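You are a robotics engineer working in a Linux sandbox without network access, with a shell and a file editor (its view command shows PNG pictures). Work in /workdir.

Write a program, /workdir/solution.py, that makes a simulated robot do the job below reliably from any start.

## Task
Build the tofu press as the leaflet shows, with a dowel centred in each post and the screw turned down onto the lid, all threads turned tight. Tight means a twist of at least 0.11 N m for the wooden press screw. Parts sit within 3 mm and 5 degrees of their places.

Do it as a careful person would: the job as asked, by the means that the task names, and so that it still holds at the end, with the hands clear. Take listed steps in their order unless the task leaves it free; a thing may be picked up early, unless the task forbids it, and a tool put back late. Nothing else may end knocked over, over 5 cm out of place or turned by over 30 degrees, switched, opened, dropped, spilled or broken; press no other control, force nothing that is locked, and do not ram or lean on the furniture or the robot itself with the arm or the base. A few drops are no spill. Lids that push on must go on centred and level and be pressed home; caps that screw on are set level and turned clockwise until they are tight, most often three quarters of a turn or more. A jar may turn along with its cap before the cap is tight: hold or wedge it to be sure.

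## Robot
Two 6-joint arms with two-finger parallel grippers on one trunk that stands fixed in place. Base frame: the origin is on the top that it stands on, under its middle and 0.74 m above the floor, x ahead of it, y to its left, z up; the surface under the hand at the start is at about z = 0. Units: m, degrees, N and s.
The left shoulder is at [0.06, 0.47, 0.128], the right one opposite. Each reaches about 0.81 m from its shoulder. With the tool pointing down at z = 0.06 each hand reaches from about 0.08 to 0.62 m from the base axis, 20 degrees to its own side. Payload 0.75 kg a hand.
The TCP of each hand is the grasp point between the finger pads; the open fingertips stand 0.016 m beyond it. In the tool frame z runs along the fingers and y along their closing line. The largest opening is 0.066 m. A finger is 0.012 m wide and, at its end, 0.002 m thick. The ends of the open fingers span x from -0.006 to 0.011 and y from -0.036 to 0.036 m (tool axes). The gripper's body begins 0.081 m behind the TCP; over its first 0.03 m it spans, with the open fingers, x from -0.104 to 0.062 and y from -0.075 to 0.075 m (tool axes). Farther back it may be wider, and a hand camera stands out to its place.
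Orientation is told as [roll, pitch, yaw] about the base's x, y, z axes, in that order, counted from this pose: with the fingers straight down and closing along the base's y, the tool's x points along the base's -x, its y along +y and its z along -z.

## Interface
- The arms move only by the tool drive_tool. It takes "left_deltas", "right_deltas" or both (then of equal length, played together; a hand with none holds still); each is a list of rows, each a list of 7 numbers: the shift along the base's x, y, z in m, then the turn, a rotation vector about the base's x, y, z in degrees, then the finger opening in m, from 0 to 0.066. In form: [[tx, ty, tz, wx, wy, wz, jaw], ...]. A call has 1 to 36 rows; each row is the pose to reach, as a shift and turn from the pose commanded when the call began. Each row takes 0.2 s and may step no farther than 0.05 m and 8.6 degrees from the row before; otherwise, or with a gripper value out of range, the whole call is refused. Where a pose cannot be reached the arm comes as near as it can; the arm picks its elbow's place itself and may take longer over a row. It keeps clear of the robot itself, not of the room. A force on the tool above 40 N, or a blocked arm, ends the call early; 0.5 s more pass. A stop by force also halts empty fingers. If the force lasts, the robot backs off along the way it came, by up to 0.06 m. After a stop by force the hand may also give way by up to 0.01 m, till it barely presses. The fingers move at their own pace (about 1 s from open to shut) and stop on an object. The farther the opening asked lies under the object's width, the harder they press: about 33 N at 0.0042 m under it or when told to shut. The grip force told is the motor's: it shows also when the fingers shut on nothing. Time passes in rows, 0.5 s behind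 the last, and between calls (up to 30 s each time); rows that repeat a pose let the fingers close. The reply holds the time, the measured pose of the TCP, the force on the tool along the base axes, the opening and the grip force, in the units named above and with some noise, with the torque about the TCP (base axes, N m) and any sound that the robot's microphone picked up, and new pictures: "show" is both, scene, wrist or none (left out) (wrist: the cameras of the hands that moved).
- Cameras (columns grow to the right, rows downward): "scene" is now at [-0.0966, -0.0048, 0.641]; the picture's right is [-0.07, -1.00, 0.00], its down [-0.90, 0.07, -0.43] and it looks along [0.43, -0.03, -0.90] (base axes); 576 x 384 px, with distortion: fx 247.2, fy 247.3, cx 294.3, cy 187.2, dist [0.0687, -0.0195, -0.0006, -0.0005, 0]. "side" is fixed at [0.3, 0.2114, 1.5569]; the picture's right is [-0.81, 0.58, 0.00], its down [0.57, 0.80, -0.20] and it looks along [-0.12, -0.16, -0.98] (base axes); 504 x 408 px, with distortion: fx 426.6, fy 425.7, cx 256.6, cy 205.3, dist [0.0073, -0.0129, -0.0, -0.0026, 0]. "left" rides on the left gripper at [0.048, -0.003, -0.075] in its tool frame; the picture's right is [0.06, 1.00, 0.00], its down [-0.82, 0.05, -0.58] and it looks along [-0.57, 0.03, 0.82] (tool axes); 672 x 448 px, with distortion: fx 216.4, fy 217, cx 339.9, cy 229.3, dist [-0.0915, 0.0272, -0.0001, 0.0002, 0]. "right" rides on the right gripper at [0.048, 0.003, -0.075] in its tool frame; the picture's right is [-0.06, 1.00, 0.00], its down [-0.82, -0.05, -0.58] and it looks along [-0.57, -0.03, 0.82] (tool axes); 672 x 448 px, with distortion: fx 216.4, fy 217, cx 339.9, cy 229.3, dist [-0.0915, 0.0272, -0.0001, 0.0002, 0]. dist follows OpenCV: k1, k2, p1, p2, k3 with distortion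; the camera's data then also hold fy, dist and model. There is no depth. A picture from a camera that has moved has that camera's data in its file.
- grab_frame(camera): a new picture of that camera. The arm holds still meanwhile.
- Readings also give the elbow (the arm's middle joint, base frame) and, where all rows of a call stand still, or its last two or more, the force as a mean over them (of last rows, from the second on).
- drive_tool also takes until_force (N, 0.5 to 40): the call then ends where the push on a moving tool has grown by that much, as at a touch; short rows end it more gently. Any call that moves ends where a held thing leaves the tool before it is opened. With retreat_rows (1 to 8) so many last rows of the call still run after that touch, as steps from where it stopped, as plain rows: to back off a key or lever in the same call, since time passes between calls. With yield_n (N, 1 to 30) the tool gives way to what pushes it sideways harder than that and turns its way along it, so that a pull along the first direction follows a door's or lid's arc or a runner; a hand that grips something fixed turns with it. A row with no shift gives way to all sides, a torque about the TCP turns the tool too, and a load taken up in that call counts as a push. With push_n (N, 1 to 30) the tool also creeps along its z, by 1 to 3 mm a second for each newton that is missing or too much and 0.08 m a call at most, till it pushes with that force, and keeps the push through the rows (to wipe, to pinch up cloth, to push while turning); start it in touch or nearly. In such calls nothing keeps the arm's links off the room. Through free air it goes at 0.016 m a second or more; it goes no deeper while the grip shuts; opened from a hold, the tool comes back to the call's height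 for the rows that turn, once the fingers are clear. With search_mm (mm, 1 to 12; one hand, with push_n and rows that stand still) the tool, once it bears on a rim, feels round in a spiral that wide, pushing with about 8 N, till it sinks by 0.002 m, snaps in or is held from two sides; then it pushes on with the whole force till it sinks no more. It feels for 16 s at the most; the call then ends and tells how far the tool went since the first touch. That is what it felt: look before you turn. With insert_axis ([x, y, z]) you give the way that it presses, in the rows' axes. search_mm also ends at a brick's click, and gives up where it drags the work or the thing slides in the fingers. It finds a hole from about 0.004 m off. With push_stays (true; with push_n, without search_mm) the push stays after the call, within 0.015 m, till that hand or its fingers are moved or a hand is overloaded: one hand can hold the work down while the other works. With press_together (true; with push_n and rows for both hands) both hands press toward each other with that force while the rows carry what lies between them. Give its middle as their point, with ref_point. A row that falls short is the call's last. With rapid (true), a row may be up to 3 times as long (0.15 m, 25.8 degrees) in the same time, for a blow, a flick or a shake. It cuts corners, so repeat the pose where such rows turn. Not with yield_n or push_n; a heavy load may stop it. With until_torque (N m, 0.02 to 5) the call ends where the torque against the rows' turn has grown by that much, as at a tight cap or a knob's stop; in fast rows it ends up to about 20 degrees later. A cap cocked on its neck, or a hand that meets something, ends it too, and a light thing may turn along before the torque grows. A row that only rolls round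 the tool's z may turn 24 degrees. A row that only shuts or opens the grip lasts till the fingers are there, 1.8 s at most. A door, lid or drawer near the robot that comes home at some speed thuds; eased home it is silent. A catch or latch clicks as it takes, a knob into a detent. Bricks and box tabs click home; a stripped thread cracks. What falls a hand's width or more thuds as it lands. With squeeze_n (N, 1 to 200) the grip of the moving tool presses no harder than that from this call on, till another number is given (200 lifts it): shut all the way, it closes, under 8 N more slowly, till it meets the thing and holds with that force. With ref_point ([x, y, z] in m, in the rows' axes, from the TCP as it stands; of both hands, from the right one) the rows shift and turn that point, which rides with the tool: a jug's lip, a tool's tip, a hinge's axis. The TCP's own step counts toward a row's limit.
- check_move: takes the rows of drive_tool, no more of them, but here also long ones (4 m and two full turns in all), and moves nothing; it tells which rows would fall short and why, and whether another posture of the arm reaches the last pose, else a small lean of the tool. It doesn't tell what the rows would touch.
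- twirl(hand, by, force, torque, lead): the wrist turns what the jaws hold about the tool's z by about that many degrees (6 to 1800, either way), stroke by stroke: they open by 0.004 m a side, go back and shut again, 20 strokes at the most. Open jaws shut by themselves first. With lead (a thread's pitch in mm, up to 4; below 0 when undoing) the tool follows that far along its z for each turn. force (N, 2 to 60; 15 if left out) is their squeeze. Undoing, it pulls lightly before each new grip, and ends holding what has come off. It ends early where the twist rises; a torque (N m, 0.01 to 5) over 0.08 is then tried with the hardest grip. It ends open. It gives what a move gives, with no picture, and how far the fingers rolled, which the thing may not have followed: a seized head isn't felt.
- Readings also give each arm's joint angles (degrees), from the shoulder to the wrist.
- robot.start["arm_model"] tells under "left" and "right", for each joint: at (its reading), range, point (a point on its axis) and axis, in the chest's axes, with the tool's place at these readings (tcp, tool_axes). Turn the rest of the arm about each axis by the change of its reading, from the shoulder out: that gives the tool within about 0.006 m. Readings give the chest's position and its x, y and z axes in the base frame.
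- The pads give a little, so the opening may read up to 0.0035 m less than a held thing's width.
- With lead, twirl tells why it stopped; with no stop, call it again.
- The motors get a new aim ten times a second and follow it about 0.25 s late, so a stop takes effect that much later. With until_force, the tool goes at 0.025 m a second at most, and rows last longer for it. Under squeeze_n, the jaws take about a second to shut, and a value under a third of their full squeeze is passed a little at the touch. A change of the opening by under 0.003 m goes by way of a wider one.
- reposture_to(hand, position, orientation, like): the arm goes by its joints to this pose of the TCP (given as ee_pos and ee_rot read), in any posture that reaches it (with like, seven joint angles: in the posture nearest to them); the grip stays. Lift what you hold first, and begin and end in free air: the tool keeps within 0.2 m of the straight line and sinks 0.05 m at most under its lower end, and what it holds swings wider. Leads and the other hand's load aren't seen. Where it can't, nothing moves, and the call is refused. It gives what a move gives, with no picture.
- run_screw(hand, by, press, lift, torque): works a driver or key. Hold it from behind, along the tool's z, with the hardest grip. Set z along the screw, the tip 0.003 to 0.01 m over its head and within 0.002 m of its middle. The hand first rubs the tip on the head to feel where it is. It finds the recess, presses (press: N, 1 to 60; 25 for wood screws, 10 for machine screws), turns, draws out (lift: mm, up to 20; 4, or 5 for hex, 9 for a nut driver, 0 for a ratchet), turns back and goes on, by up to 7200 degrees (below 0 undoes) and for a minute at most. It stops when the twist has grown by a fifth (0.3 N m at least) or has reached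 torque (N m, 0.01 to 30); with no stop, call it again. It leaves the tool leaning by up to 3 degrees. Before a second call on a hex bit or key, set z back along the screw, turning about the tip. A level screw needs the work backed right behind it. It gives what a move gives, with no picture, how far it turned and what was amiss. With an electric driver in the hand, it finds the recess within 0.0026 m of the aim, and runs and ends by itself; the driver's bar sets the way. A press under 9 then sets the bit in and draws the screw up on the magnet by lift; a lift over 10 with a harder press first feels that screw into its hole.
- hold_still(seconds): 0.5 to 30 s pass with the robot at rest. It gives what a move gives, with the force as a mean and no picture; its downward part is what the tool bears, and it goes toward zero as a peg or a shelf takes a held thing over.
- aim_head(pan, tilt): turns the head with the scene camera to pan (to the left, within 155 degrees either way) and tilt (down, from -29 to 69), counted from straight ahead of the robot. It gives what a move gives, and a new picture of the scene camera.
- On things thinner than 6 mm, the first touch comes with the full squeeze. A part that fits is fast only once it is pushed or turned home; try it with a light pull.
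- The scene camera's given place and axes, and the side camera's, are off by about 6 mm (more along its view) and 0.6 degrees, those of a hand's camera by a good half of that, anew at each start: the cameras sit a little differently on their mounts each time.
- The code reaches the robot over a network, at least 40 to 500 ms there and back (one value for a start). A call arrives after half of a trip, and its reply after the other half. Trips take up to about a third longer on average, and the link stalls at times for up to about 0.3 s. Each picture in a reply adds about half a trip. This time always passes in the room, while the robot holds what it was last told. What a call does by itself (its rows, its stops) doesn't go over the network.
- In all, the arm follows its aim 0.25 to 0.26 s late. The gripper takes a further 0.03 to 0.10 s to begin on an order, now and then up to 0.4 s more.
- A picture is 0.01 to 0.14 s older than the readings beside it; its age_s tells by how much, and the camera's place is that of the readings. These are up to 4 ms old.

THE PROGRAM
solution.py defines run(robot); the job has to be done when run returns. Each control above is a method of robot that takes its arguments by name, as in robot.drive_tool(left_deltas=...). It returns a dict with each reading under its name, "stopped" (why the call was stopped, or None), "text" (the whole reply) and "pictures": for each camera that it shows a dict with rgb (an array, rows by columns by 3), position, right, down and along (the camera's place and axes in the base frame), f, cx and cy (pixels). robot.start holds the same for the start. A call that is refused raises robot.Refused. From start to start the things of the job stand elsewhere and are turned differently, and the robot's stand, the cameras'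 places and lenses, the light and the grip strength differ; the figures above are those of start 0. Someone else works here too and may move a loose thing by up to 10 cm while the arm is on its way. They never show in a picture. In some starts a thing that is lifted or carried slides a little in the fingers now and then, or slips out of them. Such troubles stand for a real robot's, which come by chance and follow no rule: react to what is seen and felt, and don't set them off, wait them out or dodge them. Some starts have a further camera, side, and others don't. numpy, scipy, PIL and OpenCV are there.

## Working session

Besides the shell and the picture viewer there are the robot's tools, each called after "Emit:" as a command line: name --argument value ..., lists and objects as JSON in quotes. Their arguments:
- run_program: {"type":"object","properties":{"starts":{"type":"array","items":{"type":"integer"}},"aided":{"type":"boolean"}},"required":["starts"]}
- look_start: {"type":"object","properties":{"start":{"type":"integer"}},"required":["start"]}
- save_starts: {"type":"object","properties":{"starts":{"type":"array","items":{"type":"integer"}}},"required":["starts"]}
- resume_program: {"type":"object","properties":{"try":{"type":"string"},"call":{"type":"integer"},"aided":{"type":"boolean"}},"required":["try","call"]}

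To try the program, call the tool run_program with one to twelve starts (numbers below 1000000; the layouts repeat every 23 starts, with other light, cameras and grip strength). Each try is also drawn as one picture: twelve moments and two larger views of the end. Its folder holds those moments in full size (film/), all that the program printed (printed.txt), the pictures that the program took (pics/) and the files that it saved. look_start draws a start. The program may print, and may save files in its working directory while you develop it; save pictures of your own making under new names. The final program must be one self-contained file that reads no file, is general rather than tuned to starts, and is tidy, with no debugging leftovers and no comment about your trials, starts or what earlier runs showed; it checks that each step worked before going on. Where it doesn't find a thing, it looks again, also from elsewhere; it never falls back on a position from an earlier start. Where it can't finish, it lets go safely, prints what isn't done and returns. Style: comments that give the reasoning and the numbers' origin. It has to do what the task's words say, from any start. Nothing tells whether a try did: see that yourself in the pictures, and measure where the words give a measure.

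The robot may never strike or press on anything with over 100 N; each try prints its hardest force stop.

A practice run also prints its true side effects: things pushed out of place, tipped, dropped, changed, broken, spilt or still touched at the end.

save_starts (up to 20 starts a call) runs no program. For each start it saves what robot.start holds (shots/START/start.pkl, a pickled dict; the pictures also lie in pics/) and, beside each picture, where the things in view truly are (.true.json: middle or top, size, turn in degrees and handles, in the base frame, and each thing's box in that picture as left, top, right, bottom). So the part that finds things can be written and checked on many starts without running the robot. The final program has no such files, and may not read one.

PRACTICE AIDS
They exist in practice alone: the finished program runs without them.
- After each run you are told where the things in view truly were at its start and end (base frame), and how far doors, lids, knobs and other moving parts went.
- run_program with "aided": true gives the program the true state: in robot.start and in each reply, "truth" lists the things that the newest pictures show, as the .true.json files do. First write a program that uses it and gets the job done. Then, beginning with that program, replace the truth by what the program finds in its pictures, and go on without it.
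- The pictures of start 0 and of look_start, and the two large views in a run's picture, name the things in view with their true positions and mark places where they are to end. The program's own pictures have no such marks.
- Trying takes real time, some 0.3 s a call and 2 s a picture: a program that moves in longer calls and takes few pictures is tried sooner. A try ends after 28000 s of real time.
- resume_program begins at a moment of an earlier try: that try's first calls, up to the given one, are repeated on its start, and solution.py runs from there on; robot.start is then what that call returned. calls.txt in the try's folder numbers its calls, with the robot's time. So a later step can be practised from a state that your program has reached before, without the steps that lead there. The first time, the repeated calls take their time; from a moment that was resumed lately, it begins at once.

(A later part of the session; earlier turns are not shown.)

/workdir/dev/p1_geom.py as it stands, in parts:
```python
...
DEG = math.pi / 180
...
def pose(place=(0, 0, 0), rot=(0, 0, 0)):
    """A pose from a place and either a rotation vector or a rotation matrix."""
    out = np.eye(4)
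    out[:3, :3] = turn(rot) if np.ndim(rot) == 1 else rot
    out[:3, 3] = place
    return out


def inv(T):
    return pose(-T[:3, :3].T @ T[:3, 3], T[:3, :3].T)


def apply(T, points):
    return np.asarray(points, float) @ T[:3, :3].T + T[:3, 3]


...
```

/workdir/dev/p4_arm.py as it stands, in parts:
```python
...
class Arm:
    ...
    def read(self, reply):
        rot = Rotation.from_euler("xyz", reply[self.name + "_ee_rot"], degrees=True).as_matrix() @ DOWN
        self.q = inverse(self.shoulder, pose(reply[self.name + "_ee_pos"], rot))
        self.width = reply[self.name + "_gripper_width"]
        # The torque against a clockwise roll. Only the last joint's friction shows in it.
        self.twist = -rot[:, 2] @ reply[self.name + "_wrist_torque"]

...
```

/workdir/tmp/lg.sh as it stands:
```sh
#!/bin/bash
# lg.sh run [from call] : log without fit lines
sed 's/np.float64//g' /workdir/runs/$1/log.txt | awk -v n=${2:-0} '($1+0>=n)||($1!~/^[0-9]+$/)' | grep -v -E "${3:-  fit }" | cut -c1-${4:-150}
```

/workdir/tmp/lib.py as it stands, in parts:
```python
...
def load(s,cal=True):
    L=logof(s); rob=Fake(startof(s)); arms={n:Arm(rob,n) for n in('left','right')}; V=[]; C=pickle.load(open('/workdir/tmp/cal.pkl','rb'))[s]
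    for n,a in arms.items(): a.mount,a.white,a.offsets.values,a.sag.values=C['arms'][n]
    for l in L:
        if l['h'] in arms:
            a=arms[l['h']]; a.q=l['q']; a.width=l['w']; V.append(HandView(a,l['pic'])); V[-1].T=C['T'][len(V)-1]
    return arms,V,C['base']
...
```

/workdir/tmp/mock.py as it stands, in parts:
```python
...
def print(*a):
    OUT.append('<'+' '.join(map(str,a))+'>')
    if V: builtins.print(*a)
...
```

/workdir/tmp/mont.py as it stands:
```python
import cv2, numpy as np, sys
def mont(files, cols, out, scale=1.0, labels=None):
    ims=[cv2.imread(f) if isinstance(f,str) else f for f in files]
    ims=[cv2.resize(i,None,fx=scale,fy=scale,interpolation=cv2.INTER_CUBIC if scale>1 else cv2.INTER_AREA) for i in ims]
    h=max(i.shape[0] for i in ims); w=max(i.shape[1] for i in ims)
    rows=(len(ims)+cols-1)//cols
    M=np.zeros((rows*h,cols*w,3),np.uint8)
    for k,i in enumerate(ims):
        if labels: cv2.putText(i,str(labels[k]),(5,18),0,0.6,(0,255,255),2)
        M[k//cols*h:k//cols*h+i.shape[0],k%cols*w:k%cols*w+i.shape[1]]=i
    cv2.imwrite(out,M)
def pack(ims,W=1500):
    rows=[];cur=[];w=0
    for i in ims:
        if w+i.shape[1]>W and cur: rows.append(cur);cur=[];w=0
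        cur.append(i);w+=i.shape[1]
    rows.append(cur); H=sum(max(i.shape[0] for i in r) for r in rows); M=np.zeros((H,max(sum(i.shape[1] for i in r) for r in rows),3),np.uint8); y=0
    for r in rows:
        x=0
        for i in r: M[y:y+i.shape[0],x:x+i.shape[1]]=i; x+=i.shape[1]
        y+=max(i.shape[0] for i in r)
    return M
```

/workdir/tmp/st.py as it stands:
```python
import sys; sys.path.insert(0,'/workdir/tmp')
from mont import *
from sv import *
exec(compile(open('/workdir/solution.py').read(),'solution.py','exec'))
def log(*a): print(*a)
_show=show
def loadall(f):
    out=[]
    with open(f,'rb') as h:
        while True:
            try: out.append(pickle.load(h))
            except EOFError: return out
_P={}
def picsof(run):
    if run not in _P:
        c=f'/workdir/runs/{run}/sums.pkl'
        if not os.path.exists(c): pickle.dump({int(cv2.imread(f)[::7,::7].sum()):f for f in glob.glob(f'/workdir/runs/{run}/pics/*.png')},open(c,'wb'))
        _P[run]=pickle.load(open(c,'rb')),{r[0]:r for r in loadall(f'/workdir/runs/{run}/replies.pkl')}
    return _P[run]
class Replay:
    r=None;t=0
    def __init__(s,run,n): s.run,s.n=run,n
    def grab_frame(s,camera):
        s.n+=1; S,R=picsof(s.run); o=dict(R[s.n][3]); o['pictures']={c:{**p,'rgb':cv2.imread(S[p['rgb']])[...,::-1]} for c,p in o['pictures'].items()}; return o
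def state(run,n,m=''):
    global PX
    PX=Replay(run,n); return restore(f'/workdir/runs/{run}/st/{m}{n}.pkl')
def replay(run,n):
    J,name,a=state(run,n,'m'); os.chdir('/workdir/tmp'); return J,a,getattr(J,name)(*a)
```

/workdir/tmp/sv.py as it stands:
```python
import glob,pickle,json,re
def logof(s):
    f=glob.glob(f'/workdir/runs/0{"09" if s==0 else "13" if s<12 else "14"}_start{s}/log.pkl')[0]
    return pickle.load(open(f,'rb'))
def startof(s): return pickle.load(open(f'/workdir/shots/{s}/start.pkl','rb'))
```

```bash
cd /workdir; cat > tmp/z1.py <<'EOF'
exec(open('/workdir/tmp/st.py').read())
import re
for s in sys.argv[1:]:
    run=s; R=loadall(f'/workdir/runs/{run}/replies.pkl'); L=open(f'/workdir/runs/{run}/log.txt').read().splitlines()
    marks=[int(l.split()[0]) for l in L if 'PLAN screw' in l][:1]+[R[-1][0]]
    seen={}
    out=[]
    for n,name,kw,o in R:
        if o.get('truth'):
            names={t['name'] for t in o['truth']}
            for t in o['truth']:
                k=(t['name'], round(t['centre'][0]/0.1) if 'dowel' in t['name'] or 'post' in t['name'] else 0)
                seen[k]=t
        if n in marks:
            b=[t for k,t in seen.items() if 'base' in k[0]][0]; B=pose(b['centre'],b['yaw']*DEG*Z)
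            if B[0,0]<0: B=B@pose(rot=Z*math.pi)
            rel=[(k[0].split()[-1],apply(inv(B),t['centre'])*1e3) for k,t in seen.items() if any(w in k[0] for w in('dowel','post','beam'))]
            print(run,n,' '.join(f'{a}{np.round(p,1).tolist()}' for a,p in sorted(rel,key=lambda x:(np.round(x[1][0]/50),x[0])) if abs(p[1])<20 and abs(p[0])<130))
print(R[-1][3].keys()); 
for r in R[::-1]:
    if r[3].get('truth'): print(r[3]['truth'][:2]); break
EOF
timeout 300 python3 tmp/z1.py 025_start23 025_start24 025_start25 025_start26 025_start33 025_start36
```

```text
Traceback (most recent call last):
  File "/workdir/tmp/z1.py", line 18, in <module>
    print(run,n,' '.join(f'{a}{np.round(p,1).tolist()}' for a,p in sorted(rel,key=lambda x:(np.round(x[1][0]/50),x[0])) if abs(p[1])<20 and abs(p[0])<130))
    ~~~~~^^^^^^^^^^^^^^^^^^^^^^^^^^^^^^^^^^^^^^^^^^^^^^^^^^^^^^^^^^^^^^^^^^^^^^^^^^^^^^^^^^^^^^^^^^^^^^^^^^^^^^^^^^^^^^^^^^^^^^^^^^^^^^^^^^^^^^^^^^^^^^^^^^
  File "solution.py", line 2370, in print
    def print(*a): log('PRINT', *a); _print(PX.n, *a)
                   ~~~^^^^^^^^^^^^^
  File "<string>", line 5, in log
  File "solution.py", line 2370, in print
    def print(*a): log('PRINT', *a); _print(PX.n, *a)
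                   ~~~^^^^^^^^^^^^^
  File "<string>", line 5, in log
  File "solution.py", line 2370, in print
    def print(*a): log('PRINT', *a); _print(PX.n, *a)
                   ~~~^^^^^^^^^^^^^
  File "<string>", line 5, in log
  File "solution.py", line 2370, in print
    def print(*a): log('PRINT', *a); _print(PX.n, *a)
                   ~~~^^^^^^^^^^^^^
  File "<string>", line 5, in log
  File "solution.py", line 2370, in print
    def print(*a): log('PRINT', *a); _print(PX.n, *a)
                   ~~~^^^^^^^^^^^^^
  File "<string>", line 5, in log
  File "solution.py", line 2370, in print
    def print(*a): log('PRINT', *a); _print(PX.n, *a)
                   ~~~^^^^^^^^^^^^^
  File "<string>", line 5, in log
  File "solution.py", line 2370, in print
    def print(*a): log('PRINT', *a); _print(PX.n, *a)
                   ~~~^^^^^^^^^^^^^
  File "<string>", line 5, in log
  File "solution.py", line 2370, in print
    def print(*a): log('PRINT', *a); _print(PX.n, *a)
                   ~~~^^^^^^^^^^^^^
  File "<string>", line 5, in log
  File "solution.py", line 2370, in print
    def print(*a): log('PRINT', *a); _print(PX.n, *a)
                   ~~~^^^^^^^^^^^^^
  File "<string>", line 5, in log
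  File "solution.py", line 2370, in print
    def print(*a): log('PRINT', *a); _print(PX.n, *a)
                   ~~~^^^^^^^^^^^^^
  File "<string>", line 5, in log
  File "solution.py", line 2370, in print
    def print(*a): log('PRINT', *a); _print(PX.n, *a)
                   ~~~^^^^^^^^^^^^^
  File "<string>", line 5, in log
  File "solution.py", line 2370, in print
    def print(*a): log('PRINT', *a); _print(PX.n, *a)
                   ~~~^^^^^^^^^^^^^
  File "<string>", line 5, in log
  File "solution.py", line 2370, in print
    def print(*a): log('PRINT', *a); _print(PX.n, *a)
                   ~~~^^^^^^^^^^^^^
  File "<string>", line 5, in log
  File "solution.py", line 2370, in print
    def print(*a): log('PRINT', *a); _print(PX.n, *a)
                   ~~~^^^^^^^^^^^^^
  File "<string>", line 5, in log
  File "solution.py", line 2370, in print
    def print(*a): log('PRINT', *a); _print(PX.n, *a)
                   ~~~^^^^^^^^^^^^^
  File "<string>", line 5, in log
  File "solution.py", line 2370, in print
    def print(*a): log('PRINT', *a); _print(PX.n, *a)
                   ~~~^^^^^^^^^^^^^
  File "<string>", line 5, in log
  File "solution.py", line 2370, in print
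    def print(*a): log('PRINT', *a); _print(PX.n, *a)
                   ~~~^^^^^^^^^^^^^
  File "<string>", line 5, in log
  File "solution.py", line 2370, in print
    def print(*a): log('PRINT', *a); _print(PX.n, *a)
                   ~~~^^^^^^^^^^^^^
  File "<string>", line 5, in log
  File "solution.py", line 2370, in print
    def print(*a): log('PRINT', *a); _print(PX.n, *a)
                   ~~~^^^^^^^^^^^^^
  File "<string>", line 5, in log
  File "solution.py", line 2370, in print
    def print(*a): log('PRINT', *a); _print(PX.n, *a)
                   ~~~^^^^^^^^^^^^^
  File "<string>", line 5, in log
  File "solution.py", line 2370, in print
    def print(*a): log('PRINT', *a); _print(PX.n, *a)
                   ~~~^^^^^^^^^^^^^
  File "<string>", line 5, in log
  File "solution.py", line 2370, in print
    def print(*a): log('PRINT', *a); _print(PX.n, *a)
                   ~~~^^^^^^^^^^^^^
  File "<string>", line 5, in log
  File "solution.py", line 2370, in print
    def print(*a): log('PRINT', *a); _print(PX.n, *a)
                   ~~~^^^^^^^^^^^^^
  File "<string>", line 5, in log
  File "solution.py", line 2370, in print
    def print(*a): log('PRINT', *a); _print(PX.n, *a)
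                   ~~~^^^^^^^^^^^^^
  File "<string>", line 5, in log
  File "solution.py", line 2370, in print
    def print(*a): log('PRINT', *a); _print(PX.n, *a)
                   ~~~^^^^^^^^^^^^^
  File "<string>", line 5, in log
  File "solution.py", line 2370, in print
    def print(*a): log('PRINT', *a); _print(PX.n, *a)
                   ~~~^^^^^^^^^^^^^
  File "<string>", line 5, in log
  File "solution.py", line 2370, in print
    def print(*a): log('PRINT', *a); _print(PX.n, *a)
                   ~~~^^^^^^^^^^^^^
  File "<string>", line 5, in log
  File "solution.py", line 2370, in print
    def print(*a): log('PRINT', *a); _print(PX.n, *a)
                   ~~~^^^^^^^^^^^^^
  File "<string>", line 5, in log
  File "solution.py", line 2370, in print
    def print(*a): log('PRINT', *a); _print(PX.n, *a)
                   ~~~^^^^^^^^^^^^^
  File "<string>", line 5, in log
  File "solution.py", line 2370, in print
    def print(*a): log('PRINT', *a); _print(PX.n, *a)
                   ~~~^^^^^^^^^^^^^
  File "<string>", line 5, in log
  File "solution.py", line 2370, in print
    def print(*a): log('PRINT', *a); _print(PX.n, *a)
                   ~~~^^^^^^^^^^^^^
  File "<string>", line 5, in log
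  File "solution.py", line 2370, in print
    def print(*a): log('PRINT', *a); _print(PX.n, *a)
                   ~~~^^^^^^^^^^^^^
  File "<string>", line 5, in log
  File "solution.py", line 2370, in print
    def print(*a): log('PRINT', *a); _print(PX.n, *a)
                   ~~~^^^^^^^^^^^^^
  File "<string>", line 5, in log
  File "solution.py", line 2370, in print
    def print(*a): log('PRINT', *a); _print(PX.n, *a)
                   ~~~^^^^^^^^^^^^^
  File "<string>", line 5, in log
  File "solution.py", line 2370, in print
    def print(*a): log('PRINT', *a); _print(PX.n, *a)
                   ~~~^^^^^^^^^^^^^
  File "<string>", line 5, in log
  File "solution.py", line 2370, in print
    def print(*a): log('PRINT', *a); _print(PX.n, *a)
                   ~~~^^^^^^^^^^^^^
  File "<string>", line 5, in log
  File "solution.py", line 2370, in print
    def print(*a): log('PRINT', *a); _print(PX.n, *a)
                   ~~~^^^^^^^^^^^^^
  File "<string>", line 5, in log
  File "solution.py", line 2370, in print
    def print(*a): log('PRINT', *a); _print(PX.n, *a)
                   ~~~^^^^^^^^^^^^^
  File "<string>", line 5, in log
  File "solution.py", line 2370, in print
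    def print(*a): log('PRINT', *a); _print(PX.n, *a)
                   ~~~^^^^^^^^^^^^^
  File "<string>", line 5, in log
  File "solution.py", line 2370, in print
    def print(*a): log('PRINT', *a); _print(PX.n, *a)
                   ~~~^^^^^^^^^^^^^
  File "<string>", line 5, in log
  File "solution.py", line 2370, in print
    def print(*a): log('PRINT', *a); _print(PX.n, *a)
                   ~~~^^^^^^^^^^^^^
  File "<string>", line 5, in log
  File "solution.py", line 2370, in print
    def print(*a): log('PRINT', *a); _print(PX.n, *a)
                   ~~~^^^^^^^^^^^^^
  File "<string>", line 5, in log
  File "solution.py", line 2370, in print
    def print(*a): log('PRINT', *a); _print(PX.n, *a)
                   ~~~^^^^^^^^^^^^^
  File "<string>", line 5, in log
  File "solution.py", line 2370, in print
    def print(*a): log('PRINT', *a); _print(PX.n, *a)
                   ~~~^^^^^^^^^^^^^
  File "<string>", line 5, in log
  File "solution.py", line 2370, in print
    def print(*a): log('PRINT', *a); _print(PX.n, *a)
                   ~~~^^^^^^^^^^^^^
  File "<string>", line 5, in log
  File "solution.py", line 2370, in print
    def print(*a): log('PRINT', *a); _print(PX.n, *a)
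                   ~~~^^^^^^^^^^^^^
  File "<string>", line 5, in log
  File "solution.py", line 2370, in print
    def print(*a): log('PRINT', *a); _print(PX.n, *a)
                   ~~~^^^^^^^^^^^^^
  File "<string>", line 5, in log
  File "solution.py", line 2370, in print
    def print(*a): log('PRINT', *a); _print(PX.n, *a)
                   ~~~^^^^^^^^^^^^^
  File "<string>", line 5, in log
  File "solution.py", line 2370, in print
    def print(*a): log('PRINT', *a); _print(PX.n, *a)
                   ~~~^^^^^^^^^^^^^
  File "<string>", line 5, in log
  File "solution.py", line 2370, in print
    def print(*a): log('PRINT', *a); _print(PX.n, *a)
                   ~~~^^^^^^^^^^^^^
  File "<string>", line 5, in log
  File "solution.py", line 2370, in print
    def print(*a): log('PRINT', *a); _print(PX.n, *a)
                   ~~~^^^^^^^^^^^^^
  File "<string>", line 5, in log
  File "solution.py", line 2370, in print
    def print(*a): log('PRINT', *a); _print(PX.n, *a)
                   ~~~^^^^^^^^^^^^^
  File "<string>", line 5, in log
  File "solution.py", line 2370, in print
    def print(*a): log('PRINT', *a); _print(PX.n, *a)
                   ~~~^^^^^^^^^^^^^
  File "<string>", line 5, in log
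  File "solution.py", line 2370, in print
    def print(*a): log('PRINT', *a); _print(PX.n, *a)
                   ~~~^^^^^^^^^^^^^
  File "<string>", line 5, in log
  File "solution.py", line 2370, in print
    def print(*a): log('PRINT', *a); _print(PX.n, *a)
                   ~~~^^^^^^^^^^^^^
  File "<string>", line 5, in log
  File "solution.py", line 2370, in print
    def print(*a): log('PRINT', *a); _print(PX.n, *a)
                   ~~~^^^^^^^^^^^^^
  File "<string>", line 5, in log
  File "solution.py", line 2370, in print
    def print(*a): log('PRINT', *a); _print(PX.n, *a)
                   ~~~^^^^^^^^^^^^^
  File "<string>", line 5, in log
  File "solution.py", line 2370, in print
    def print(*a): log('PRINT', *a); _print(PX.n, *a)
                   ~~~^^^^^^^^^^^^^
  File "<string>", line 5, in log
  File "solution.py", line 2370, in print
    def print(*a): log('PRINT', *a); _print(PX.n, *a)
                   ~~~^^^^^^^^^^^^^
  File "<string>", line 5, in log
  File "solution.py", line 2370, in print
    def print(*a): log('PRINT', *a); _print(PX.n, *a)
                   ~~~^^^^^^^^^^^^^
  File "<string>", line 5, in log
  File "solution.py", line 2370, in print
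    def print(*a): log('PRINT', *a); _print(PX.n, *a)
                   ~~~^^^^^^^^^^^^^
  File "<string>", line 5, in log
  File "solution.py", line 2370, in print
    def print(*a): log('PRINT', *a); _print(PX.n, *a)
                   ~~~^^^^^^^^^^^^^
  File "<string>", line 5, in log
  File "solution.py", line 2370, in print
    def print(*a): log('PRINT', *a); _print(PX.n, *a)
                   ~~~^^^^^^^^^^^^^
  File "<string>", line 5, in log
  File "solution.py", line 2370, in print
    def print(*a): log('PRINT', *a); _print(PX.n, *a)
                   ~~~^^^^^^^^^^^^^
  File "<string>", line 5, in log
  File "solution.py", line 2370, in print
    def print(*a): log('PRINT', *a); _print(PX.n, *a)
                   ~~~^^^^^^^^^^^^^
  File "<string>", line 5, in log
  File "solution.py", line 2370, in print
    def print(*a): log('PRINT', *a); _print(PX.n, *a)
                   ~~~^^^^^^^^^^^^^
  File "<string>", line 5, in log
  File "solution.py", line 2370, in print
    def print(*a): log('PRINT', *a); _print(PX.n, *a)
                   ~~~^^^^^^^^^^^^^
  File "<string>", line 5, in log
  File "solution.py", line 2370, in print
    def print(*a): log('PRINT', *a); _print(PX.n, *a)
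                   ~~~^^^^^^^^^^^^^
  File "<string>", line 5, in log
  File "solution.py", line 2370, in print
    def print(*a): log('PRINT', *a); _print(PX.n, *a)
                   ~~~^^^^^^^^^^^^^
  File "<string>", line 5, in log
  File "solution.py", line 2370, in print
    def print(*a): log('PRINT', *a); _print(PX.n, *a)
                   ~~~^^^^^^^^^^^^^
  File "<string>", line 5, in log
  File "solution.py", line 2370, in print
    def print(*a): log('PRINT', *a); _print(PX.n, *a)
                   ~~~^^^^^^^^^^^^^
  File "<string>", line 5, in log
  File "solution.py", line 2370, in print
    def print(*a): log('PRINT', *a); _print(PX.n, *a)
                   ~~~^^^^^^^^^^^^^
  File "<string>", line 5, in log
  File "solution.py", line 2370, in print
    def print(*a): log('PRINT', *a); _print(PX.n, *a)
                   ~~~^^^^^^^^^^^^^
  File "<string>", line 5, in log
  File "solution.py", line 2370, in print
    def print(*a): log('PRINT', *a); _print(PX.n, *a)
                   ~~~^^^^^^^^^^^^^
  File "<string>", line 5, in log
  File "solution.py", line 2370, in print
    def print(*a): log('PRINT', *a); _print(PX.n, *a)
                   ~~~^^^^^^^^^^^^^
  File "<string>", line 5, in log
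  File "solution.py", line 2370, in print
    def print(*a): log('PRINT', *a); _print(PX.n, *a)
                   ~~~^^^^^^^^^^^^^
  File "<string>", line 5, in log
  File "solution.py", line 2370, in print
    def print(*a): log('PRINT', *a); _print(PX.n, *a)
                   ~~~^^^^^^^^^^^^^
  File "<string>", line 5, in log
  File "solution.py", line 2370, in print
    def print(*a): log('PRINT', *a); _print(PX.n, *a)
                   ~~~^^^^^^^^^^^^^
  File "<string>", line 5, in log
  File "solution.py", line 2370, in print
    def print(*a): log('PRINT', *a); _print(PX.n, *a)
                   ~~~^^^^^^^^^^^^^
  File "<string>", line 5, in log
  File "solution.py", line 2370, in print
    def print(*a): log('PRINT', *a); _print(PX.n, *a)
                   ~~~^^^^^^^^^^^^^
  File "<string>", line 5, in log
  File "solution.py", line 2370, in print
    def print(*a): log('PRINT', *a); _print(PX.n, *a)
                   ~~~^^^^^^^^^^^^^
  File "<string>", line 5, in log
  File "solution.py", line 2370, in print
    def print(*a): log('PRINT', *a); _print(PX.n, *a)
                   ~~~^^^^^^^^^^^^^
  File "<string>", line 5, in log
  File "solution.py", line 2370, in print
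    def print(*a): log('PRINT', *a); _print(PX.n, *a)
                   ~~~^^^^^^^^^^^^^
  File "<string>", line 5, in log
  File "solution.py", line 2370, in print
    def print(*a): log('PRINT', *a); _print(PX.n, *a)
                   ~~~^^^^^^^^^^^^^
  File "<string>", line 5, in log
  File "solution.py", line 2370, in print
    def print(*a): log('PRINT', *a); _print(PX.n, *a)
                   ~~~^^^^^^^^^^^^^
  File "<string>", line 5, in log
  File "solution.py", line 2370, in print
    def print(*a): log('PRINT', *a); _print(PX.n, *a)
                   ~~~^^^^^^^^^^^^^
  File "<string>", line 5, in log
  File "solution.py", line 2370, in print
    def print(*a): log('PRINT', *a); _print(PX.n, *a)
                   ~~~^^^^^^^^^^^^^
  File "<string>", line 5, in log
  File "solution.py", line 2370, in print
    def print(*a): log('PRINT', *a); _print(PX.n, *a)
                   ~~~^^^^^^^^^^^^^
  File "<string>", line 5, in log
< truncated lines 357-1643 >
...^^^^^
  File "<string>", line 5, in log
  File "solution.py", line 2370, in print
    def print(*a): log('PRINT', *a); _print(PX.n, *a)
                   ~~~^^^^^^^^^^^^^
  File "<string>", line 5, in log
  File "solution.py", line 2370, in print
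    def print(*a): log('PRINT', *a); _print(PX.n, *a)
                   ~~~^^^^^^^^^^^^^
  File "<string>", line 5, in log
  File "solution.py", line 2370, in print
    def print(*a): log('PRINT', *a); _print(PX.n, *a)
                   ~~~^^^^^^^^^^^^^
  File "<string>", line 5, in log
  File "solution.py", line 2370, in print
    def print(*a): log('PRINT', *a); _print(PX.n, *a)
                   ~~~^^^^^^^^^^^^^
  File "<string>", line 5, in log
  File "solution.py", line 2370, in print
    def print(*a): log('PRINT', *a); _print(PX.n, *a)
                   ~~~^^^^^^^^^^^^^
  File "<string>", line 5, in log
  File "solution.py", line 2370, in print
    def print(*a): log('PRINT', *a); _print(PX.n, *a)
                   ~~~^^^^^^^^^^^^^
  File "<string>", line 5, in log
  File "solution.py", line 2370, in print
    def print(*a): log('PRINT', *a); _print(PX.n, *a)
                   ~~~^^^^^^^^^^^^^
  File "<string>", line 5, in log
  File "solution.py", line 2370, in print
    def print(*a): log('PRINT', *a); _print(PX.n, *a)
                   ~~~^^^^^^^^^^^^^
  File "<string>", line 5, in log
  File "solution.py", line 2370, in print
    def print(*a): log('PRINT', *a); _print(PX.n, *a)
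                   ~~~^^^^^^^^^^^^^
  File "<string>", line 5, in log
  File "solution.py", line 2370, in print
    def print(*a): log('PRINT', *a); _print(PX.n, *a)
                   ~~~^^^^^^^^^^^^^
  File "<string>", line 5, in log
  File "solution.py", line 2370, in print
    def print(*a): log('PRINT', *a); _print(PX.n, *a)
                   ~~~^^^^^^^^^^^^^
  File "<string>", line 5, in log
  File "solution.py", line 2370, in print
    def print(*a): log('PRINT', *a); _print(PX.n, *a)
                   ~~~^^^^^^^^^^^^^
  File "<string>", line 5, in log
  File "solution.py", line 2370, in print
    def print(*a): log('PRINT', *a); _print(PX.n, *a)
                   ~~~^^^^^^^^^^^^^
  File "<string>", line 5, in log
  File "solution.py", line 2370, in print
    def print(*a): log('PRINT', *a); _print(PX.n, *a)
                   ~~~^^^^^^^^^^^^^
  File "<string>", line 5, in log
  File "solution.py", line 2370, in print
    def print(*a): log('PRINT', *a); _print(PX.n, *a)
                   ~~~^^^^^^^^^^^^^
  File "<string>", line 5, in log
  File "solution.py", line 2370, in print
    def print(*a): log('PRINT', *a); _print(PX.n, *a)
                   ~~~^^^^^^^^^^^^^
  File "<string>", line 5, in log
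  File "solution.py", line 2370, in print
    def print(*a): log('PRINT', *a); _print(PX.n, *a)
                   ~~~^^^^^^^^^^^^^
  File "<string>", line 5, in log
  File "solution.py", line 2370, in print
    def print(*a): log('PRINT', *a); _print(PX.n, *a)
                   ~~~^^^^^^^^^^^^^
  File "<string>", line 5, in log
  File "solution.py", line 2370, in print
    def print(*a): log('PRINT', *a); _print(PX.n, *a)
                   ~~~^^^^^^^^^^^^^
  File "<string>", line 5, in log
  File "solution.py", line 2370, in print
    def print(*a): log('PRINT', *a); _print(PX.n, *a)
                   ~~~^^^^^^^^^^^^^
  File "<string>", line 5, in log
  File "solution.py", line 2370, in print
    def print(*a): log('PRINT', *a); _print(PX.n, *a)
                   ~~~^^^^^^^^^^^^^
  File "<string>", line 5, in log
  File "solution.py", line 2370, in print
    def print(*a): log('PRINT', *a); _print(PX.n, *a)
                   ~~~^^^^^^^^^^^^^
  File "<string>", line 5, in log
  File "solution.py", line 2370, in print
    def print(*a): log('PRINT', *a); _print(PX.n, *a)
                   ~~~^^^^^^^^^^^^^
  File "<string>", line 5, in log
  File "solution.py", line 2370, in print
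    def print(*a): log('PRINT', *a); _print(PX.n, *a)
                   ~~~^^^^^^^^^^^^^
  File "<string>", line 5, in log
  File "solution.py", line 2370, in print
    def print(*a): log('PRINT', *a); _print(PX.n, *a)
                   ~~~^^^^^^^^^^^^^
  File "<string>", line 5, in log
  File "solution.py", line 2370, in print
    def print(*a): log('PRINT', *a); _print(PX.n, *a)
                   ~~~^^^^^^^^^^^^^
  File "<string>", line 5, in log
  File "solution.py", line 2370, in print
    def print(*a): log('PRINT', *a); _print(PX.n, *a)
                   ~~~^^^^^^^^^^^^^
  File "<string>", line 5, in log
  File "solution.py", line 2370, in print
    def print(*a): log('PRINT', *a); _print(PX.n, *a)
                   ~~~^^^^^^^^^^^^^
  File "<string>", line 5, in log
  File "solution.py", line 2370, in print
    def print(*a): log('PRINT', *a); _print(PX.n, *a)
                   ~~~^^^^^^^^^^^^^
  File "<string>", line 5, in log
  File "solution.py", line 2370, in print
    def print(*a): log('PRINT', *a); _print(PX.n, *a)
                   ~~~^^^^^^^^^^^^^
  File "<string>", line 5, in log
  File "solution.py", line 2370, in print
    def print(*a): log('PRINT', *a); _print(PX.n, *a)
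                   ~~~^^^^^^^^^^^^^
  File "<string>", line 5, in log
  File "solution.py", line 2370, in print
    def print(*a): log('PRINT', *a); _print(PX.n, *a)
                   ~~~^^^^^^^^^^^^^
  File "<string>", line 5, in log
  File "solution.py", line 2370, in print
    def print(*a): log('PRINT', *a); _print(PX.n, *a)
                   ~~~^^^^^^^^^^^^^
  File "<string>", line 5, in log
  File "solution.py", line 2370, in print
    def print(*a): log('PRINT', *a); _print(PX.n, *a)
                   ~~~^^^^^^^^^^^^^
  File "<string>", line 5, in log
  File "solution.py", line 2370, in print
    def print(*a): log('PRINT', *a); _print(PX.n, *a)
                   ~~~^^^^^^^^^^^^^
  File "<string>", line 5, in log
  File "solution.py", line 2370, in print
    def print(*a): log('PRINT', *a); _print(PX.n, *a)
                   ~~~^^^^^^^^^^^^^
  File "<string>", line 5, in log
  File "solution.py", line 2370, in print
    def print(*a): log('PRINT', *a); _print(PX.n, *a)
                   ~~~^^^^^^^^^^^^^
  File "<string>", line 5, in log
  File "solution.py", line 2370, in print
    def print(*a): log('PRINT', *a); _print(PX.n, *a)
                   ~~~^^^^^^^^^^^^^
  File "<string>", line 5, in log
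  File "solution.py", line 2370, in print
    def print(*a): log('PRINT', *a); _print(PX.n, *a)
                   ~~~^^^^^^^^^^^^^
  File "<string>", line 5, in log
  File "solution.py", line 2370, in print
    def print(*a): log('PRINT', *a); _print(PX.n, *a)
                   ~~~^^^^^^^^^^^^^
  File "<string>", line 5, in log
  File "solution.py", line 2370, in print
    def print(*a): log('PRINT', *a); _print(PX.n, *a)
                   ~~~^^^^^^^^^^^^^
  File "<string>", line 5, in log
  File "solution.py", line 2370, in print
    def print(*a): log('PRINT', *a); _print(PX.n, *a)
                   ~~~^^^^^^^^^^^^^
  File "<string>", line 5, in log
  File "solution.py", line 2370, in print
    def print(*a): log('PRINT', *a); _print(PX.n, *a)
                   ~~~^^^^^^^^^^^^^
  File "<string>", line 5, in log
  File "solution.py", line 2370, in print
    def print(*a): log('PRINT', *a); _print(PX.n, *a)
                   ~~~^^^^^^^^^^^^^
  File "<string>", line 5, in log
  File "solution.py", line 2370, in print
    def print(*a): log('PRINT', *a); _print(PX.n, *a)
                   ~~~^^^^^^^^^^^^^
  File "<string>", line 5, in log
  File "solution.py", line 2370, in print
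    def print(*a): log('PRINT', *a); _print(PX.n, *a)
                   ~~~^^^^^^^^^^^^^
  File "<string>", line 5, in log
  File "solution.py", line 2370, in print
    def print(*a): log('PRINT', *a); _print(PX.n, *a)
                   ~~~^^^^^^^^^^^^^
  File "<string>", line 5, in log
  File "solution.py", line 2370, in print
    def print(*a): log('PRINT', *a); _print(PX.n, *a)
                   ~~~^^^^^^^^^^^^^
  File "<string>", line 5, in log
  File "solution.py", line 2370, in print
    def print(*a): log('PRINT', *a); _print(PX.n, *a)
                   ~~~^^^^^^^^^^^^^
  File "<string>", line 5, in log
  File "solution.py", line 2370, in print
    def print(*a): log('PRINT', *a); _print(PX.n, *a)
                   ~~~^^^^^^^^^^^^^
  File "<string>", line 5, in log
  File "solution.py", line 2370, in print
    def print(*a): log('PRINT', *a); _print(PX.n, *a)
                   ~~~^^^^^^^^^^^^^
  File "<string>", line 5, in log
  File "solution.py", line 2370, in print
    def print(*a): log('PRINT', *a); _print(PX.n, *a)
                   ~~~^^^^^^^^^^^^^
  File "<string>", line 5, in log
  File "solution.py", line 2370, in print
    def print(*a): log('PRINT', *a); _print(PX.n, *a)
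                   ~~~^^^^^^^^^^^^^
  File "<string>", line 5, in log
  File "solution.py", line 2370, in print
    def print(*a): log('PRINT', *a); _print(PX.n, *a)
                   ~~~^^^^^^^^^^^^^
  File "<string>", line 5, in log
  File "solution.py", line 2370, in print
    def print(*a): log('PRINT', *a); _print(PX.n, *a)
                   ~~~^^^^^^^^^^^^^
  File "<string>", line 5, in log
  File "solution.py", line 2370, in print
    def print(*a): log('PRINT', *a); _print(PX.n, *a)
                   ~~~^^^^^^^^^^^^^
  File "<string>", line 5, in log
  File "solution.py", line 2370, in print
    def print(*a): log('PRINT', *a); _print(PX.n, *a)
                   ~~~^^^^^^^^^^^^^
  File "<string>", line 5, in log
  File "solution.py", line 2370, in print
    def print(*a): log('PRINT', *a); _print(PX.n, *a)
                   ~~~^^^^^^^^^^^^^
  File "<string>", line 5, in log
  File "solution.py", line 2370, in print
    def print(*a): log('PRINT', *a); _print(PX.n, *a)
                   ~~~^^^^^^^^^^^^^
  File "<string>", line 5, in log
  File "solution.py", line 2370, in print
    def print(*a): log('PRINT', *a); _print(PX.n, *a)
                   ~~~^^^^^^^^^^^^^
  File "<string>", line 5, in log
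  File "solution.py", line 2370, in print
    def print(*a): log('PRINT', *a); _print(PX.n, *a)
                   ~~~^^^^^^^^^^^^^
  File "<string>", line 5, in log
  File "solution.py", line 2370, in print
    def print(*a): log('PRINT', *a); _print(PX.n, *a)
                   ~~~^^^^^^^^^^^^^
  File "<string>", line 5, in log
  File "solution.py", line 2370, in print
    def print(*a): log('PRINT', *a); _print(PX.n, *a)
                   ~~~^^^^^^^^^^^^^
  File "<string>", line 5, in log
  File "solution.py", line 2370, in print
    def print(*a): log('PRINT', *a); _print(PX.n, *a)
                   ~~~^^^^^^^^^^^^^
  File "<string>", line 5, in log
  File "solution.py", line 2370, in print
    def print(*a): log('PRINT', *a); _print(PX.n, *a)
                   ~~~^^^^^^^^^^^^^
  File "<string>", line 5, in log
  File "solution.py", line 2370, in print
    def print(*a): log('PRINT', *a); _print(PX.n, *a)
                   ~~~^^^^^^^^^^^^^
  File "<string>", line 5, in log
  File "solution.py", line 2370, in print
    def print(*a): log('PRINT', *a); _print(PX.n, *a)
                   ~~~^^^^^^^^^^^^^
  File "<string>", line 5, in log
  File "solution.py", line 2370, in print
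    def print(*a): log('PRINT', *a); _print(PX.n, *a)
                   ~~~^^^^^^^^^^^^^
  File "<string>", line 5, in log
  File "solution.py", line 2370, in print
    def print(*a): log('PRINT', *a); _print(PX.n, *a)
                   ~~~^^^^^^^^^^^^^
  File "<string>", line 5, in log
  File "solution.py", line 2370, in print
    def print(*a): log('PRINT', *a); _print(PX.n, *a)
                   ~~~^^^^^^^^^^^^^
  File "<string>", line 5, in log
  File "solution.py", line 2370, in print
    def print(*a): log('PRINT', *a); _print(PX.n, *a)
                   ~~~^^^^^^^^^^^^^
  File "<string>", line 5, in log
  File "solution.py", line 2370, in print
    def print(*a): log('PRINT', *a); _print(PX.n, *a)
                   ~~~^^^^^^^^^^^^^
  File "<string>", line 5, in log
  File "solution.py", line 2370, in print
    def print(*a): log('PRINT', *a); _print(PX.n, *a)
                   ~~~^^^^^^^^^^^^^
  File "<string>", line 5, in log
  File "solution.py", line 2370, in print
    def print(*a): log('PRINT', *a); _print(PX.n, *a)
                   ~~~^^^^^^^^^^^^^
  File "<string>", line 5, in log
  File "solution.py", line 2370, in print
    def print(*a): log('PRINT', *a); _print(PX.n, *a)
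                   ~~~^^^^^^^^^^^^^
  File "<string>", line 5, in log
  File "solution.py", line 2370, in print
    def print(*a): log('PRINT', *a); _print(PX.n, *a)
                   ~~~^^^^^^^^^^^^^
  File "<string>", line 5, in log
  File "solution.py", line 2370, in print
    def print(*a): log('PRINT', *a); _print(PX.n, *a)
                   ~~~^^^^^^^^^^^^^
  File "<string>", line 5, in log
  File "solution.py", line 2370, in print
    def print(*a): log('PRINT', *a); _print(PX.n, *a)
                   ~~~^^^^^^^^^^^^^
  File "<string>", line 5, in log
  File "solution.py", line 2370, in print
    def print(*a): log('PRINT', *a); _print(PX.n, *a)
                   ~~~^^^^^^^^^^^^^
  File "<string>", line 5, in log
  File "solution.py", line 2370, in print
    def print(*a): log('PRINT', *a); _print(PX.n, *a)
                   ~~~^^^^^^^^^^^^^
  File "<string>", line 5, in log
  File "solution.py", line 2370, in print
    def print(*a): log('PRINT', *a); _print(PX.n, *a)
                   ~~~^^^^^^^^^^^^^
  File "<string>", line 5, in log
  File "solution.py", line 2370, in print
    def print(*a): log('PRINT', *a); _print(PX.n, *a)
                   ~~~^^^^^^^^^^^^^
  File "<string>", line 5, in log
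  File "solution.py", line 2370, in print
    def print(*a): log('PRINT', *a); _print(PX.n, *a)
                   ~~~^^^^^^^^^^^^^
  File "<string>", line 5, in log
  File "solution.py", line 2370, in print
    def print(*a): log('PRINT', *a); _print(PX.n, *a)
                   ~~~^^^^^^^^^^^^^
  File "<string>", line 5, in log
  File "solution.py", line 2370, in print
    def print(*a): log('PRINT', *a); _print(PX.n, *a)
                   ~~~^^^^^^^^^^^^^
  File "<string>", line 5, in log
  File "solution.py", line 2370, in print
    def print(*a): log('PRINT', *a); _print(PX.n, *a)
                   ~~~^^^^^^^^^^^^^
  File "<string>", line 5, in log
  File "solution.py", line 2370, in print
    def print(*a): log('PRINT', *a); _print(PX.n, *a)
                   ~~~^^^^^^^^^^^^^
  File "<string>", line 5, in log
  File "solution.py", line 2370, in print
    def print(*a): log('PRINT', *a); _print(PX.n, *a)
                   ~~~^^^^^^^^^^^^^
  File "<string>", line 5, in log
  File "solution.py", line 2370, in print
    def print(*a): log('PRINT', *a); _print(PX.n, *a)
                   ~~~^^^^^^^^^^^^^
  File "<string>", line 5, in log
  File "solution.py", line 2370, in print
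    def print(*a): log('PRINT', *a); _print(PX.n, *a)
                   ~~~^^^^^^^^^^^^^
RecursionError: maximum recursion depth exceeded
```

```bash
cd /workdir; sed -i 's/^def log(\*a): print(\*a)/import builtins; print=builtins.print\ndef log(*a): print(*a)/' tmp/st.py; timeout 300 python3 tmp/z1.py 025_start23 025_start24 025_start25 025_start26 025_start33 025_start36 2>&1 | tail -20 | cut -c1-420
```

```text
025_start23 652 dowel[-111.0, 0.1, 126.0] post[-112.0, 0.0, 68.0] beam[-0.0, 1.0, 115.0] dowel[112.0, 1.0, 126.0] post[112.0, -0.0, 68.0]
025_start23 879 dowel[-113.1, -1.9, 126.0] post[-113.2, 0.1, 68.0] beam[-0.9, -1.1, 115.0] dowel[111.3, -2.2, 126.0] post[112.2, -0.1, 68.0]
025_start24 698 dowel[-112.3, 0.2, 126.0] post[-112.3, 0.2, 68.0] beam[-0.1, 1.0, 115.0] dowel[112.4, -1.2, 126.0] post[112.3, -0.2, 68.0]
025_start24 944 dowel[-111.4, 1.2, 126.0] post[-111.3, 0.2, 68.0] beam[0.1, -1.0, 115.0] dowel[112.6, -4.2, 126.0] post[112.4, -1.2, 68.0]
025_start25 759 dowel[-113.1, -0.9, 126.0] post[-113.1, -0.9, 68.0] beam[-1.0, -0.1, 115.0] dowel[112.1, 0.9, 126.0] post[112.1, 0.9, 68.0]
025_start25 1291 dowel[-114.1, -1.0, 126.0] post[-114.2, 0.0, 68.0] beam[-1.0, -0.1, 115.0] dowel[111.1, 0.8, 126.0] post[111.2, -0.2, 68.0]
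025_start26 610 dowel[-111.1, 1.1, 126.0] post[-111.1, 1.1, 68.0] beam[1.0, 1.0, 115.0] dowel[113.1, -0.1, 126.0] post[113.0, 0.9, 68.0]
025_start26 863 dowel[-111.2, 3.1, 126.0] post[-112.1, 1.1, 68.0] beam[0.0, 0.0, 115.0] dowel[112.1, -1.1, 126.0] post[112.0, 0.9, 68.0]
025_start33 561 post[-128.1, -0.7, 68.0] dowel[-112.2, 0.1, 126.0] post[-112.2, 0.1, 68.0] beam[-1.0, -0.1, 115.0] dowel[113.1, 0.9, 126.0] post[112.2, -0.1, 68.0]
025_start33 744 dowel[-114.2, 0.0, 126.0] dowel[-113.2, 1.1, 128.0] post[-115.2, -0.0, 68.0] post[-113.2, 0.1, 68.0] beam[-2.0, -0.1, 115.0] dowel[111.2, -0.2, 126.0] post[111.2, -0.2, 68.0]
025_start36 516 dowel[-113.1, -1.1, 126.0] post[-92.6, -15.8, 209.0] post[-113.1, -0.1, 68.0] beam[-1.0, 1.0, 115.0] dowel[112.1, 1.1, 126.0] post[111.1, 1.1, 68.0]
025_start36 762 dowel[-114.0, 1.0, 126.0] post[-92.6, -15.8, 209.0] post[-114.1, -0.0, 68.0] beam[-2.0, 0.1, 115.0] dowel[111.1, 0.1, 126.0] post[111.1, 0.1, 68.0]
dict_keys(['stopped', 'text', 'time_s', 'left_ee_pos', 'left_ee_rot', 'left_contact_force', 'left_wrist_torque', 'left_gripper_width', 'left_finger_force', 'left_joint angles', 'left_elbow', 'right_ee_pos', 'right_ee_rot', 'right_contact_force', 'right_wrist_torque', 'right_gripper_width', 'right_finger_force', 'right_joint angles', 'right_elbow', "right joints allow a turn about the tool's z of", 'chest position', '
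[{'name': 'tofu press base', 'centre': [0.252, -0.007, 0.02], 'size': [0.26, 0.17, 0.04], 'yaw': -178.0, 'tilt': 0, 'foot_top_z': [0.0, 0.04]}, {'name': 'long mould side', 'centre': [0.254, -0.052, 0.065], 'size': [0.16, 0.01, 0.06], 'yaw': 2.0, 'tilt': 0, 'foot_top_z': [0.035, 0.095]}]
```

```bash
cd /workdir; tmp/lg.sh 025_start26 609 'MARK|home|again|slow' 170 | awk '$1<=735' | cut -c1-200 | head -60; echo; tmp/lg.sh 025_start33 151 'MARK|home|again|slow' 170 | awk '$1<=215' | head -20; grep "blocked" runs/025_start25/log.txt | cut -c1-300
```

```text
610 1147s PLAN screw right 4.6 cost 0 [  0.   0. 134.]
612 1150s spot screw 0.72 [0.5 -1.7 -1.5 | -1.0 -0.9 0.2]
614 1152s spot screw 0.68 [0.3 0.4 -0.4 | 0.4 -0.5 0.3]
615 1154s PRINT trouble: the right hand stopped: out of reach
661 1246s survey [9, 6] [232.4  -11.84  20.11]
661 1246s found post ((0.25), array([245.17,  75.16,  77.62]), array([-0.9 , -0.33, -0.29]))
661 1246s found short side ((0.2), array([203.81,  13.81, 158.45]), array([0.01, 0.96, 0.27]))
661 1246s found screw ((0.39), array([152.36,  66.61,  51.36]), array([ 0.79,  0.53, -0.32]))
661 1246s found dowel ((0.36), array([244.55,  25.78, 116.66]), array([-0.41,  0.25,  0.88]))
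661 1246s PRINT trouble: a screw isn't found
705 1362s survey [9, 9] [248.31  -6.71  20.  ]
705 1362s found screw ((0.85), array([ 165.24, -349.79,   37.45]), array([ 0., -0.,  1.]))
705 1362s PLAN screw right 4.53 cost 0 [  0.   0. 134.]
707 1384s spot screw 0.67 [-1.2 -2.1 0.7 | -1.4 0.2 1.4]
709 1386s spot screw 0.7 [0.2 0.3 -0.2 | -0.0 -0.1 0.1]
710 1388s at grasp screw [0.5 -1.1 2.4 | -0.0 -0.1 0.0]
713 1392s grip screw 0.57 [-0.2 0.2 -2.7 | -1.1 0.4 0.2] 0.0424
717 1410s watch 17 0.54 [-36.73 -17.   134.26 -68.01  45.64 -12.1 ]
719 1410s   fit watcher 0.73 0 [-0.5 4.0 -3.7 | -1.9 -0.5 0.9]
719 1410s   fit held 0.48 15 [0.2 0.0 -0.3 | -0.5 -0.2 -0.6]
719 1410s   fit own 0.78 0 [4.4 0.7 -2.2 | -0.3 0.5 -0.1]
719 1410s   fit base 0.84/109+279 long  0.68/70+27 long  0.74/114+169 short 0.86/21+82 short 0.80/46+64 lid 0.68/5+62 post 0.72/15+41 post 0.80/1+46 beam 0.85/109+226 dow
719 1410s   off [-2.7 -1.3 -0.0 | 0.3 0.1 0.5] 49.9 err [-1.8 -2.1 -1.4] 0.0424
722 1413s   fit watcher 0.85 0 [-3.6 3.7 -2.1 | -1.5 -0.7 1.0]
722 1413s   fit held 0.52 15 [0.0 -0.7 0.6 | 1.8 0.6 0.7]
722 1413s   fit own 0.78 0 [2.2 -2.9 -1.7 | 0.4 0.4 -0.1]
722 1413s   fit base 0.84/104+280 long  0.65/65+27 long  0.78/111+167 short 0.85/21+81 short 0.79/47+69 lid 0.62/5+61 post 0.72/23+40 post 0.80/0+45 beam 0.84/99+221 dowe
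722 1413s   off [-0.7 -2.2 -0.0 | -0.6 -1.6 -0.9] 40.0 err [-1.  -2.3 -1.2] 0.0424
727 1418s   fit watcher 0.84 0 [-4.8 3.7 -2.0 | -1.3 -0.7 1.1]
727 1418s   fit held 0.52 15 [0.7 -0.2 -0.1 | 0.4 0.9 -0.2]
727 1418s   fit own 0.8 0 [2.2 -1.1 -2.1 | 0.2 0.5 0.1]
727 1418s   fit base 0.84/102+281 long  0.74/55+27 long  0.79/108+167 short 0.86/21+82 short 0.77/50+71 lid 0.76/17+65 post 0.74/19+42 post 0.73/0+46 beam 0.84/104+210 do
727 1418s   off [0.2 -0.2 -0.0 | 0.6 0.7 0.7] 32.6 err [-1.1 -3.4 -1.6] 0.0423
730 1431s    fast 32.5 164 0.077 213.0 0.0423
733 1434s    twists [0.077, 0.046, 0.061, 0.092]

154 366s PLAN short side left 4.43 cost 0.15 [60.   0.  47.5]
156 371s spot short side 0.87 [-1.7 -2.0 1.7 | -0.1 0.5 -0.3]
158 373s spot short side 0.8 [0.4 0.2 -0.0 | 0.2 -0.3 0.1]
159 376s PRINT trouble: the left hand stopped: out of reach
205 478s survey [9, 9] [262.47  -8.91  20.09]
205 478s PLAN short side left 4.46 cost 0.15 [60.   0.  47.5]
207 490s spot short side 0.88 [-0.9 1.1 0.3 | 1.2 0.0 -0.4]
209 493s spot short side 0.88 [-0.2 -0.4 -0.7 | -0.0 -0.7 -0.1]
210 496s at grasp short side [-0.9 0.3 0.4 | -0.3 -0.1 -0.3]
213 499s grip short side 0.83 [0.2 0.0 0.1 | 0.1 0.2 0.2] 0.0091
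961 1765s    ! drive_tool stopped in row 18 (left hand): the arm was blocked (upper arm on something outside); the commanded pose is now the measured one None None
961 1765s PRINT a picture is left out: the left hand stopped: stopped in row 18 (left hand): the arm was blocked (upper arm on something outside); the commanded pose is now the measured one
```

```bash
cd /workdir; cat > tmp/z2.py <<'EOF'
exec(open('/workdir/tmp/st.py').read())
for run,n in(('025_start26',615),('025_start33',159),('025_start25',961)):
    R={r[0]:r for r in loadall(f'/workdir/runs/{run}/replies.pkl')}
    h='right' if n==615 else 'left'
    print([l for l in R[n][3]['text'].splitlines() if 'reach' in l or 'stopped' in l or 'short' in l])
    for k in (n-2,n-1,n): o=R[k][3]; print(k,R[k][1],o[h+'_ee_pos'],o[h+'_ee_rot'],o[h+'_joint angles'],o[h+'_elbow'],o[h+'_contact_force'],o['time_s'])
EOF
timeout 300 python3 tmp/z2.py 2>&1 | tail -20 | cut -c1-420; grep -E "^ *615|^ *614|^ *613" runs/025_start26/calls.txt | cut -c1-900;  grep -E "^ *159" runs/025_start33/calls.txt | cut -c1-900
```

```text
["right hand out of reach, approached as far as the arm can: row 4 (row 4: the arm would meet the robot's body; short by 0.007 m and 0.0 degrees)"]
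613 drive_tool [0.1534, -0.346, 0.096] [0.9, 3.6, -12.6] [48.4, -34.2, 0.0, 146.6, 3.9, 68.6, 59.6] [-0.0178, -0.5607, 0.4092] [1.1, -0.3, 4.7] 1151.7
Traceback (most recent call last):
  File "/workdir/tmp/z2.py", line 6, in <module>
    for k in (n-2,n-1,n): o=R[k][3]; print(k,R[k][1],o[h+'_ee_pos'],o[h+'_ee_rot'],o[h+'_joint angles'],o[h+'_elbow'],o[h+'_contact_force'],o['time_s'])
                                                     ~^^^^^^^^^^^^^
KeyError: 'right_ee_pos'
613 1151.7 s drive_tool
614 1151.9 s grab_frame
615 1153.6 s drive_tool
159 375.5 s drive_tool
```

```bash
cd /workdir; sed -i 's/for k in (n-2,n-1,n)/for k in (n-2 if n!=961 else n,n)/' tmp/z2.py; timeout 300 python3 tmp/z2.py 2>&1 | tail -12 | cut -c1-320; python3 - <<'EOF' 2>&1 | tail -20 | cut -c1-260
import glob,pickle,collections
c=collections.Counter()
for f in glob.glob('/workdir/runs/*/replies.pkl'):
    with open(f,'rb') as h:
        while True:
            try: r=pickle.load(h)
            except Exception: break
            for l in r[3].get('text','').splitlines():
                if 'out of reach' in l: print(f.split('/')[3],r[0],l[55:])
EOF
```

```text
["right hand out of reach, approached as far as the arm can: row 4 (row 4: the arm would meet the robot's body; short by 0.007 m and 0.0 degrees)"]
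613 drive_tool [0.1534, -0.346, 0.096] [0.9, 3.6, -12.6] [48.4, -34.2, 0.0, 146.6, 3.9, 68.6, 59.6] [-0.0178, -0.5607, 0.4092] [1.1, -0.3, 4.7] 1151.7
615 drive_tool [0.1545, -0.3465, 0.0835] [0.7, 3.3, -12.2] [48.4, -32.7, 0.0, 148.3, 3.5, 65.4, 59.1] [-0.0145, -0.5556, 0.4143] [0.9, 0.4, 4.3] 1153.6
["left hand out of reach, approached as far as the arm can: row 4 (row 4: the arm would meet the robot's body; short by 0.004 m and 0.0 degrees)"]
157 drive_tool [0.2061, 0.4935, 0.0708] [-0.6, -14.3, -88.8] [-26.3, -28.9, 0.0, 150.0, 13.8, 66.2, -121.6] [-0.0257, 0.4286, 0.418] [-0.3, 1.8, 6.7] 373.2
159 drive_tool [0.2067, 0.4885, 0.0561] [-0.6, -14.4, -88.8] [-24.7, -26.8, 0.0, 152.0, 14.6, 62.0, -121.3] [-0.0152, 0.4352, 0.4234] [1.1, 1.6, 6.6] 375.5
['stopped in row 18 (left hand): the arm was blocked (upper arm on something outside); the commanded pose is now the measured one']
961 drive_tool [0.185, 0.3057, 0.2938] [-0.3, -9.5, -88.9] [46.4, -32.0, 0.0, 107.1, 6.6, 98.0, -41.3] [-0.0143, 0.5474, 0.417] [-1.8, 1.3, -4.5] 1765.2
961 drive_tool [0.185, 0.3057, 0.2938] [-0.3, -9.5, -88.9] [46.4, -32.0, 0.0, 107.1, 6.6, 98.0, -41.3] [-0.0143, 0.5474, 0.417] [-1.8, 1.3, -4.5] 1765.2
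025_start26 615 an: row 4 (row 4: the arm would meet the robot's body; short by 0.007 m and 0.0 degrees)
025_start33 159 n: row 4 (row 4: the arm would meet the robot's body; short by 0.004 m and 0.0 degrees)
```

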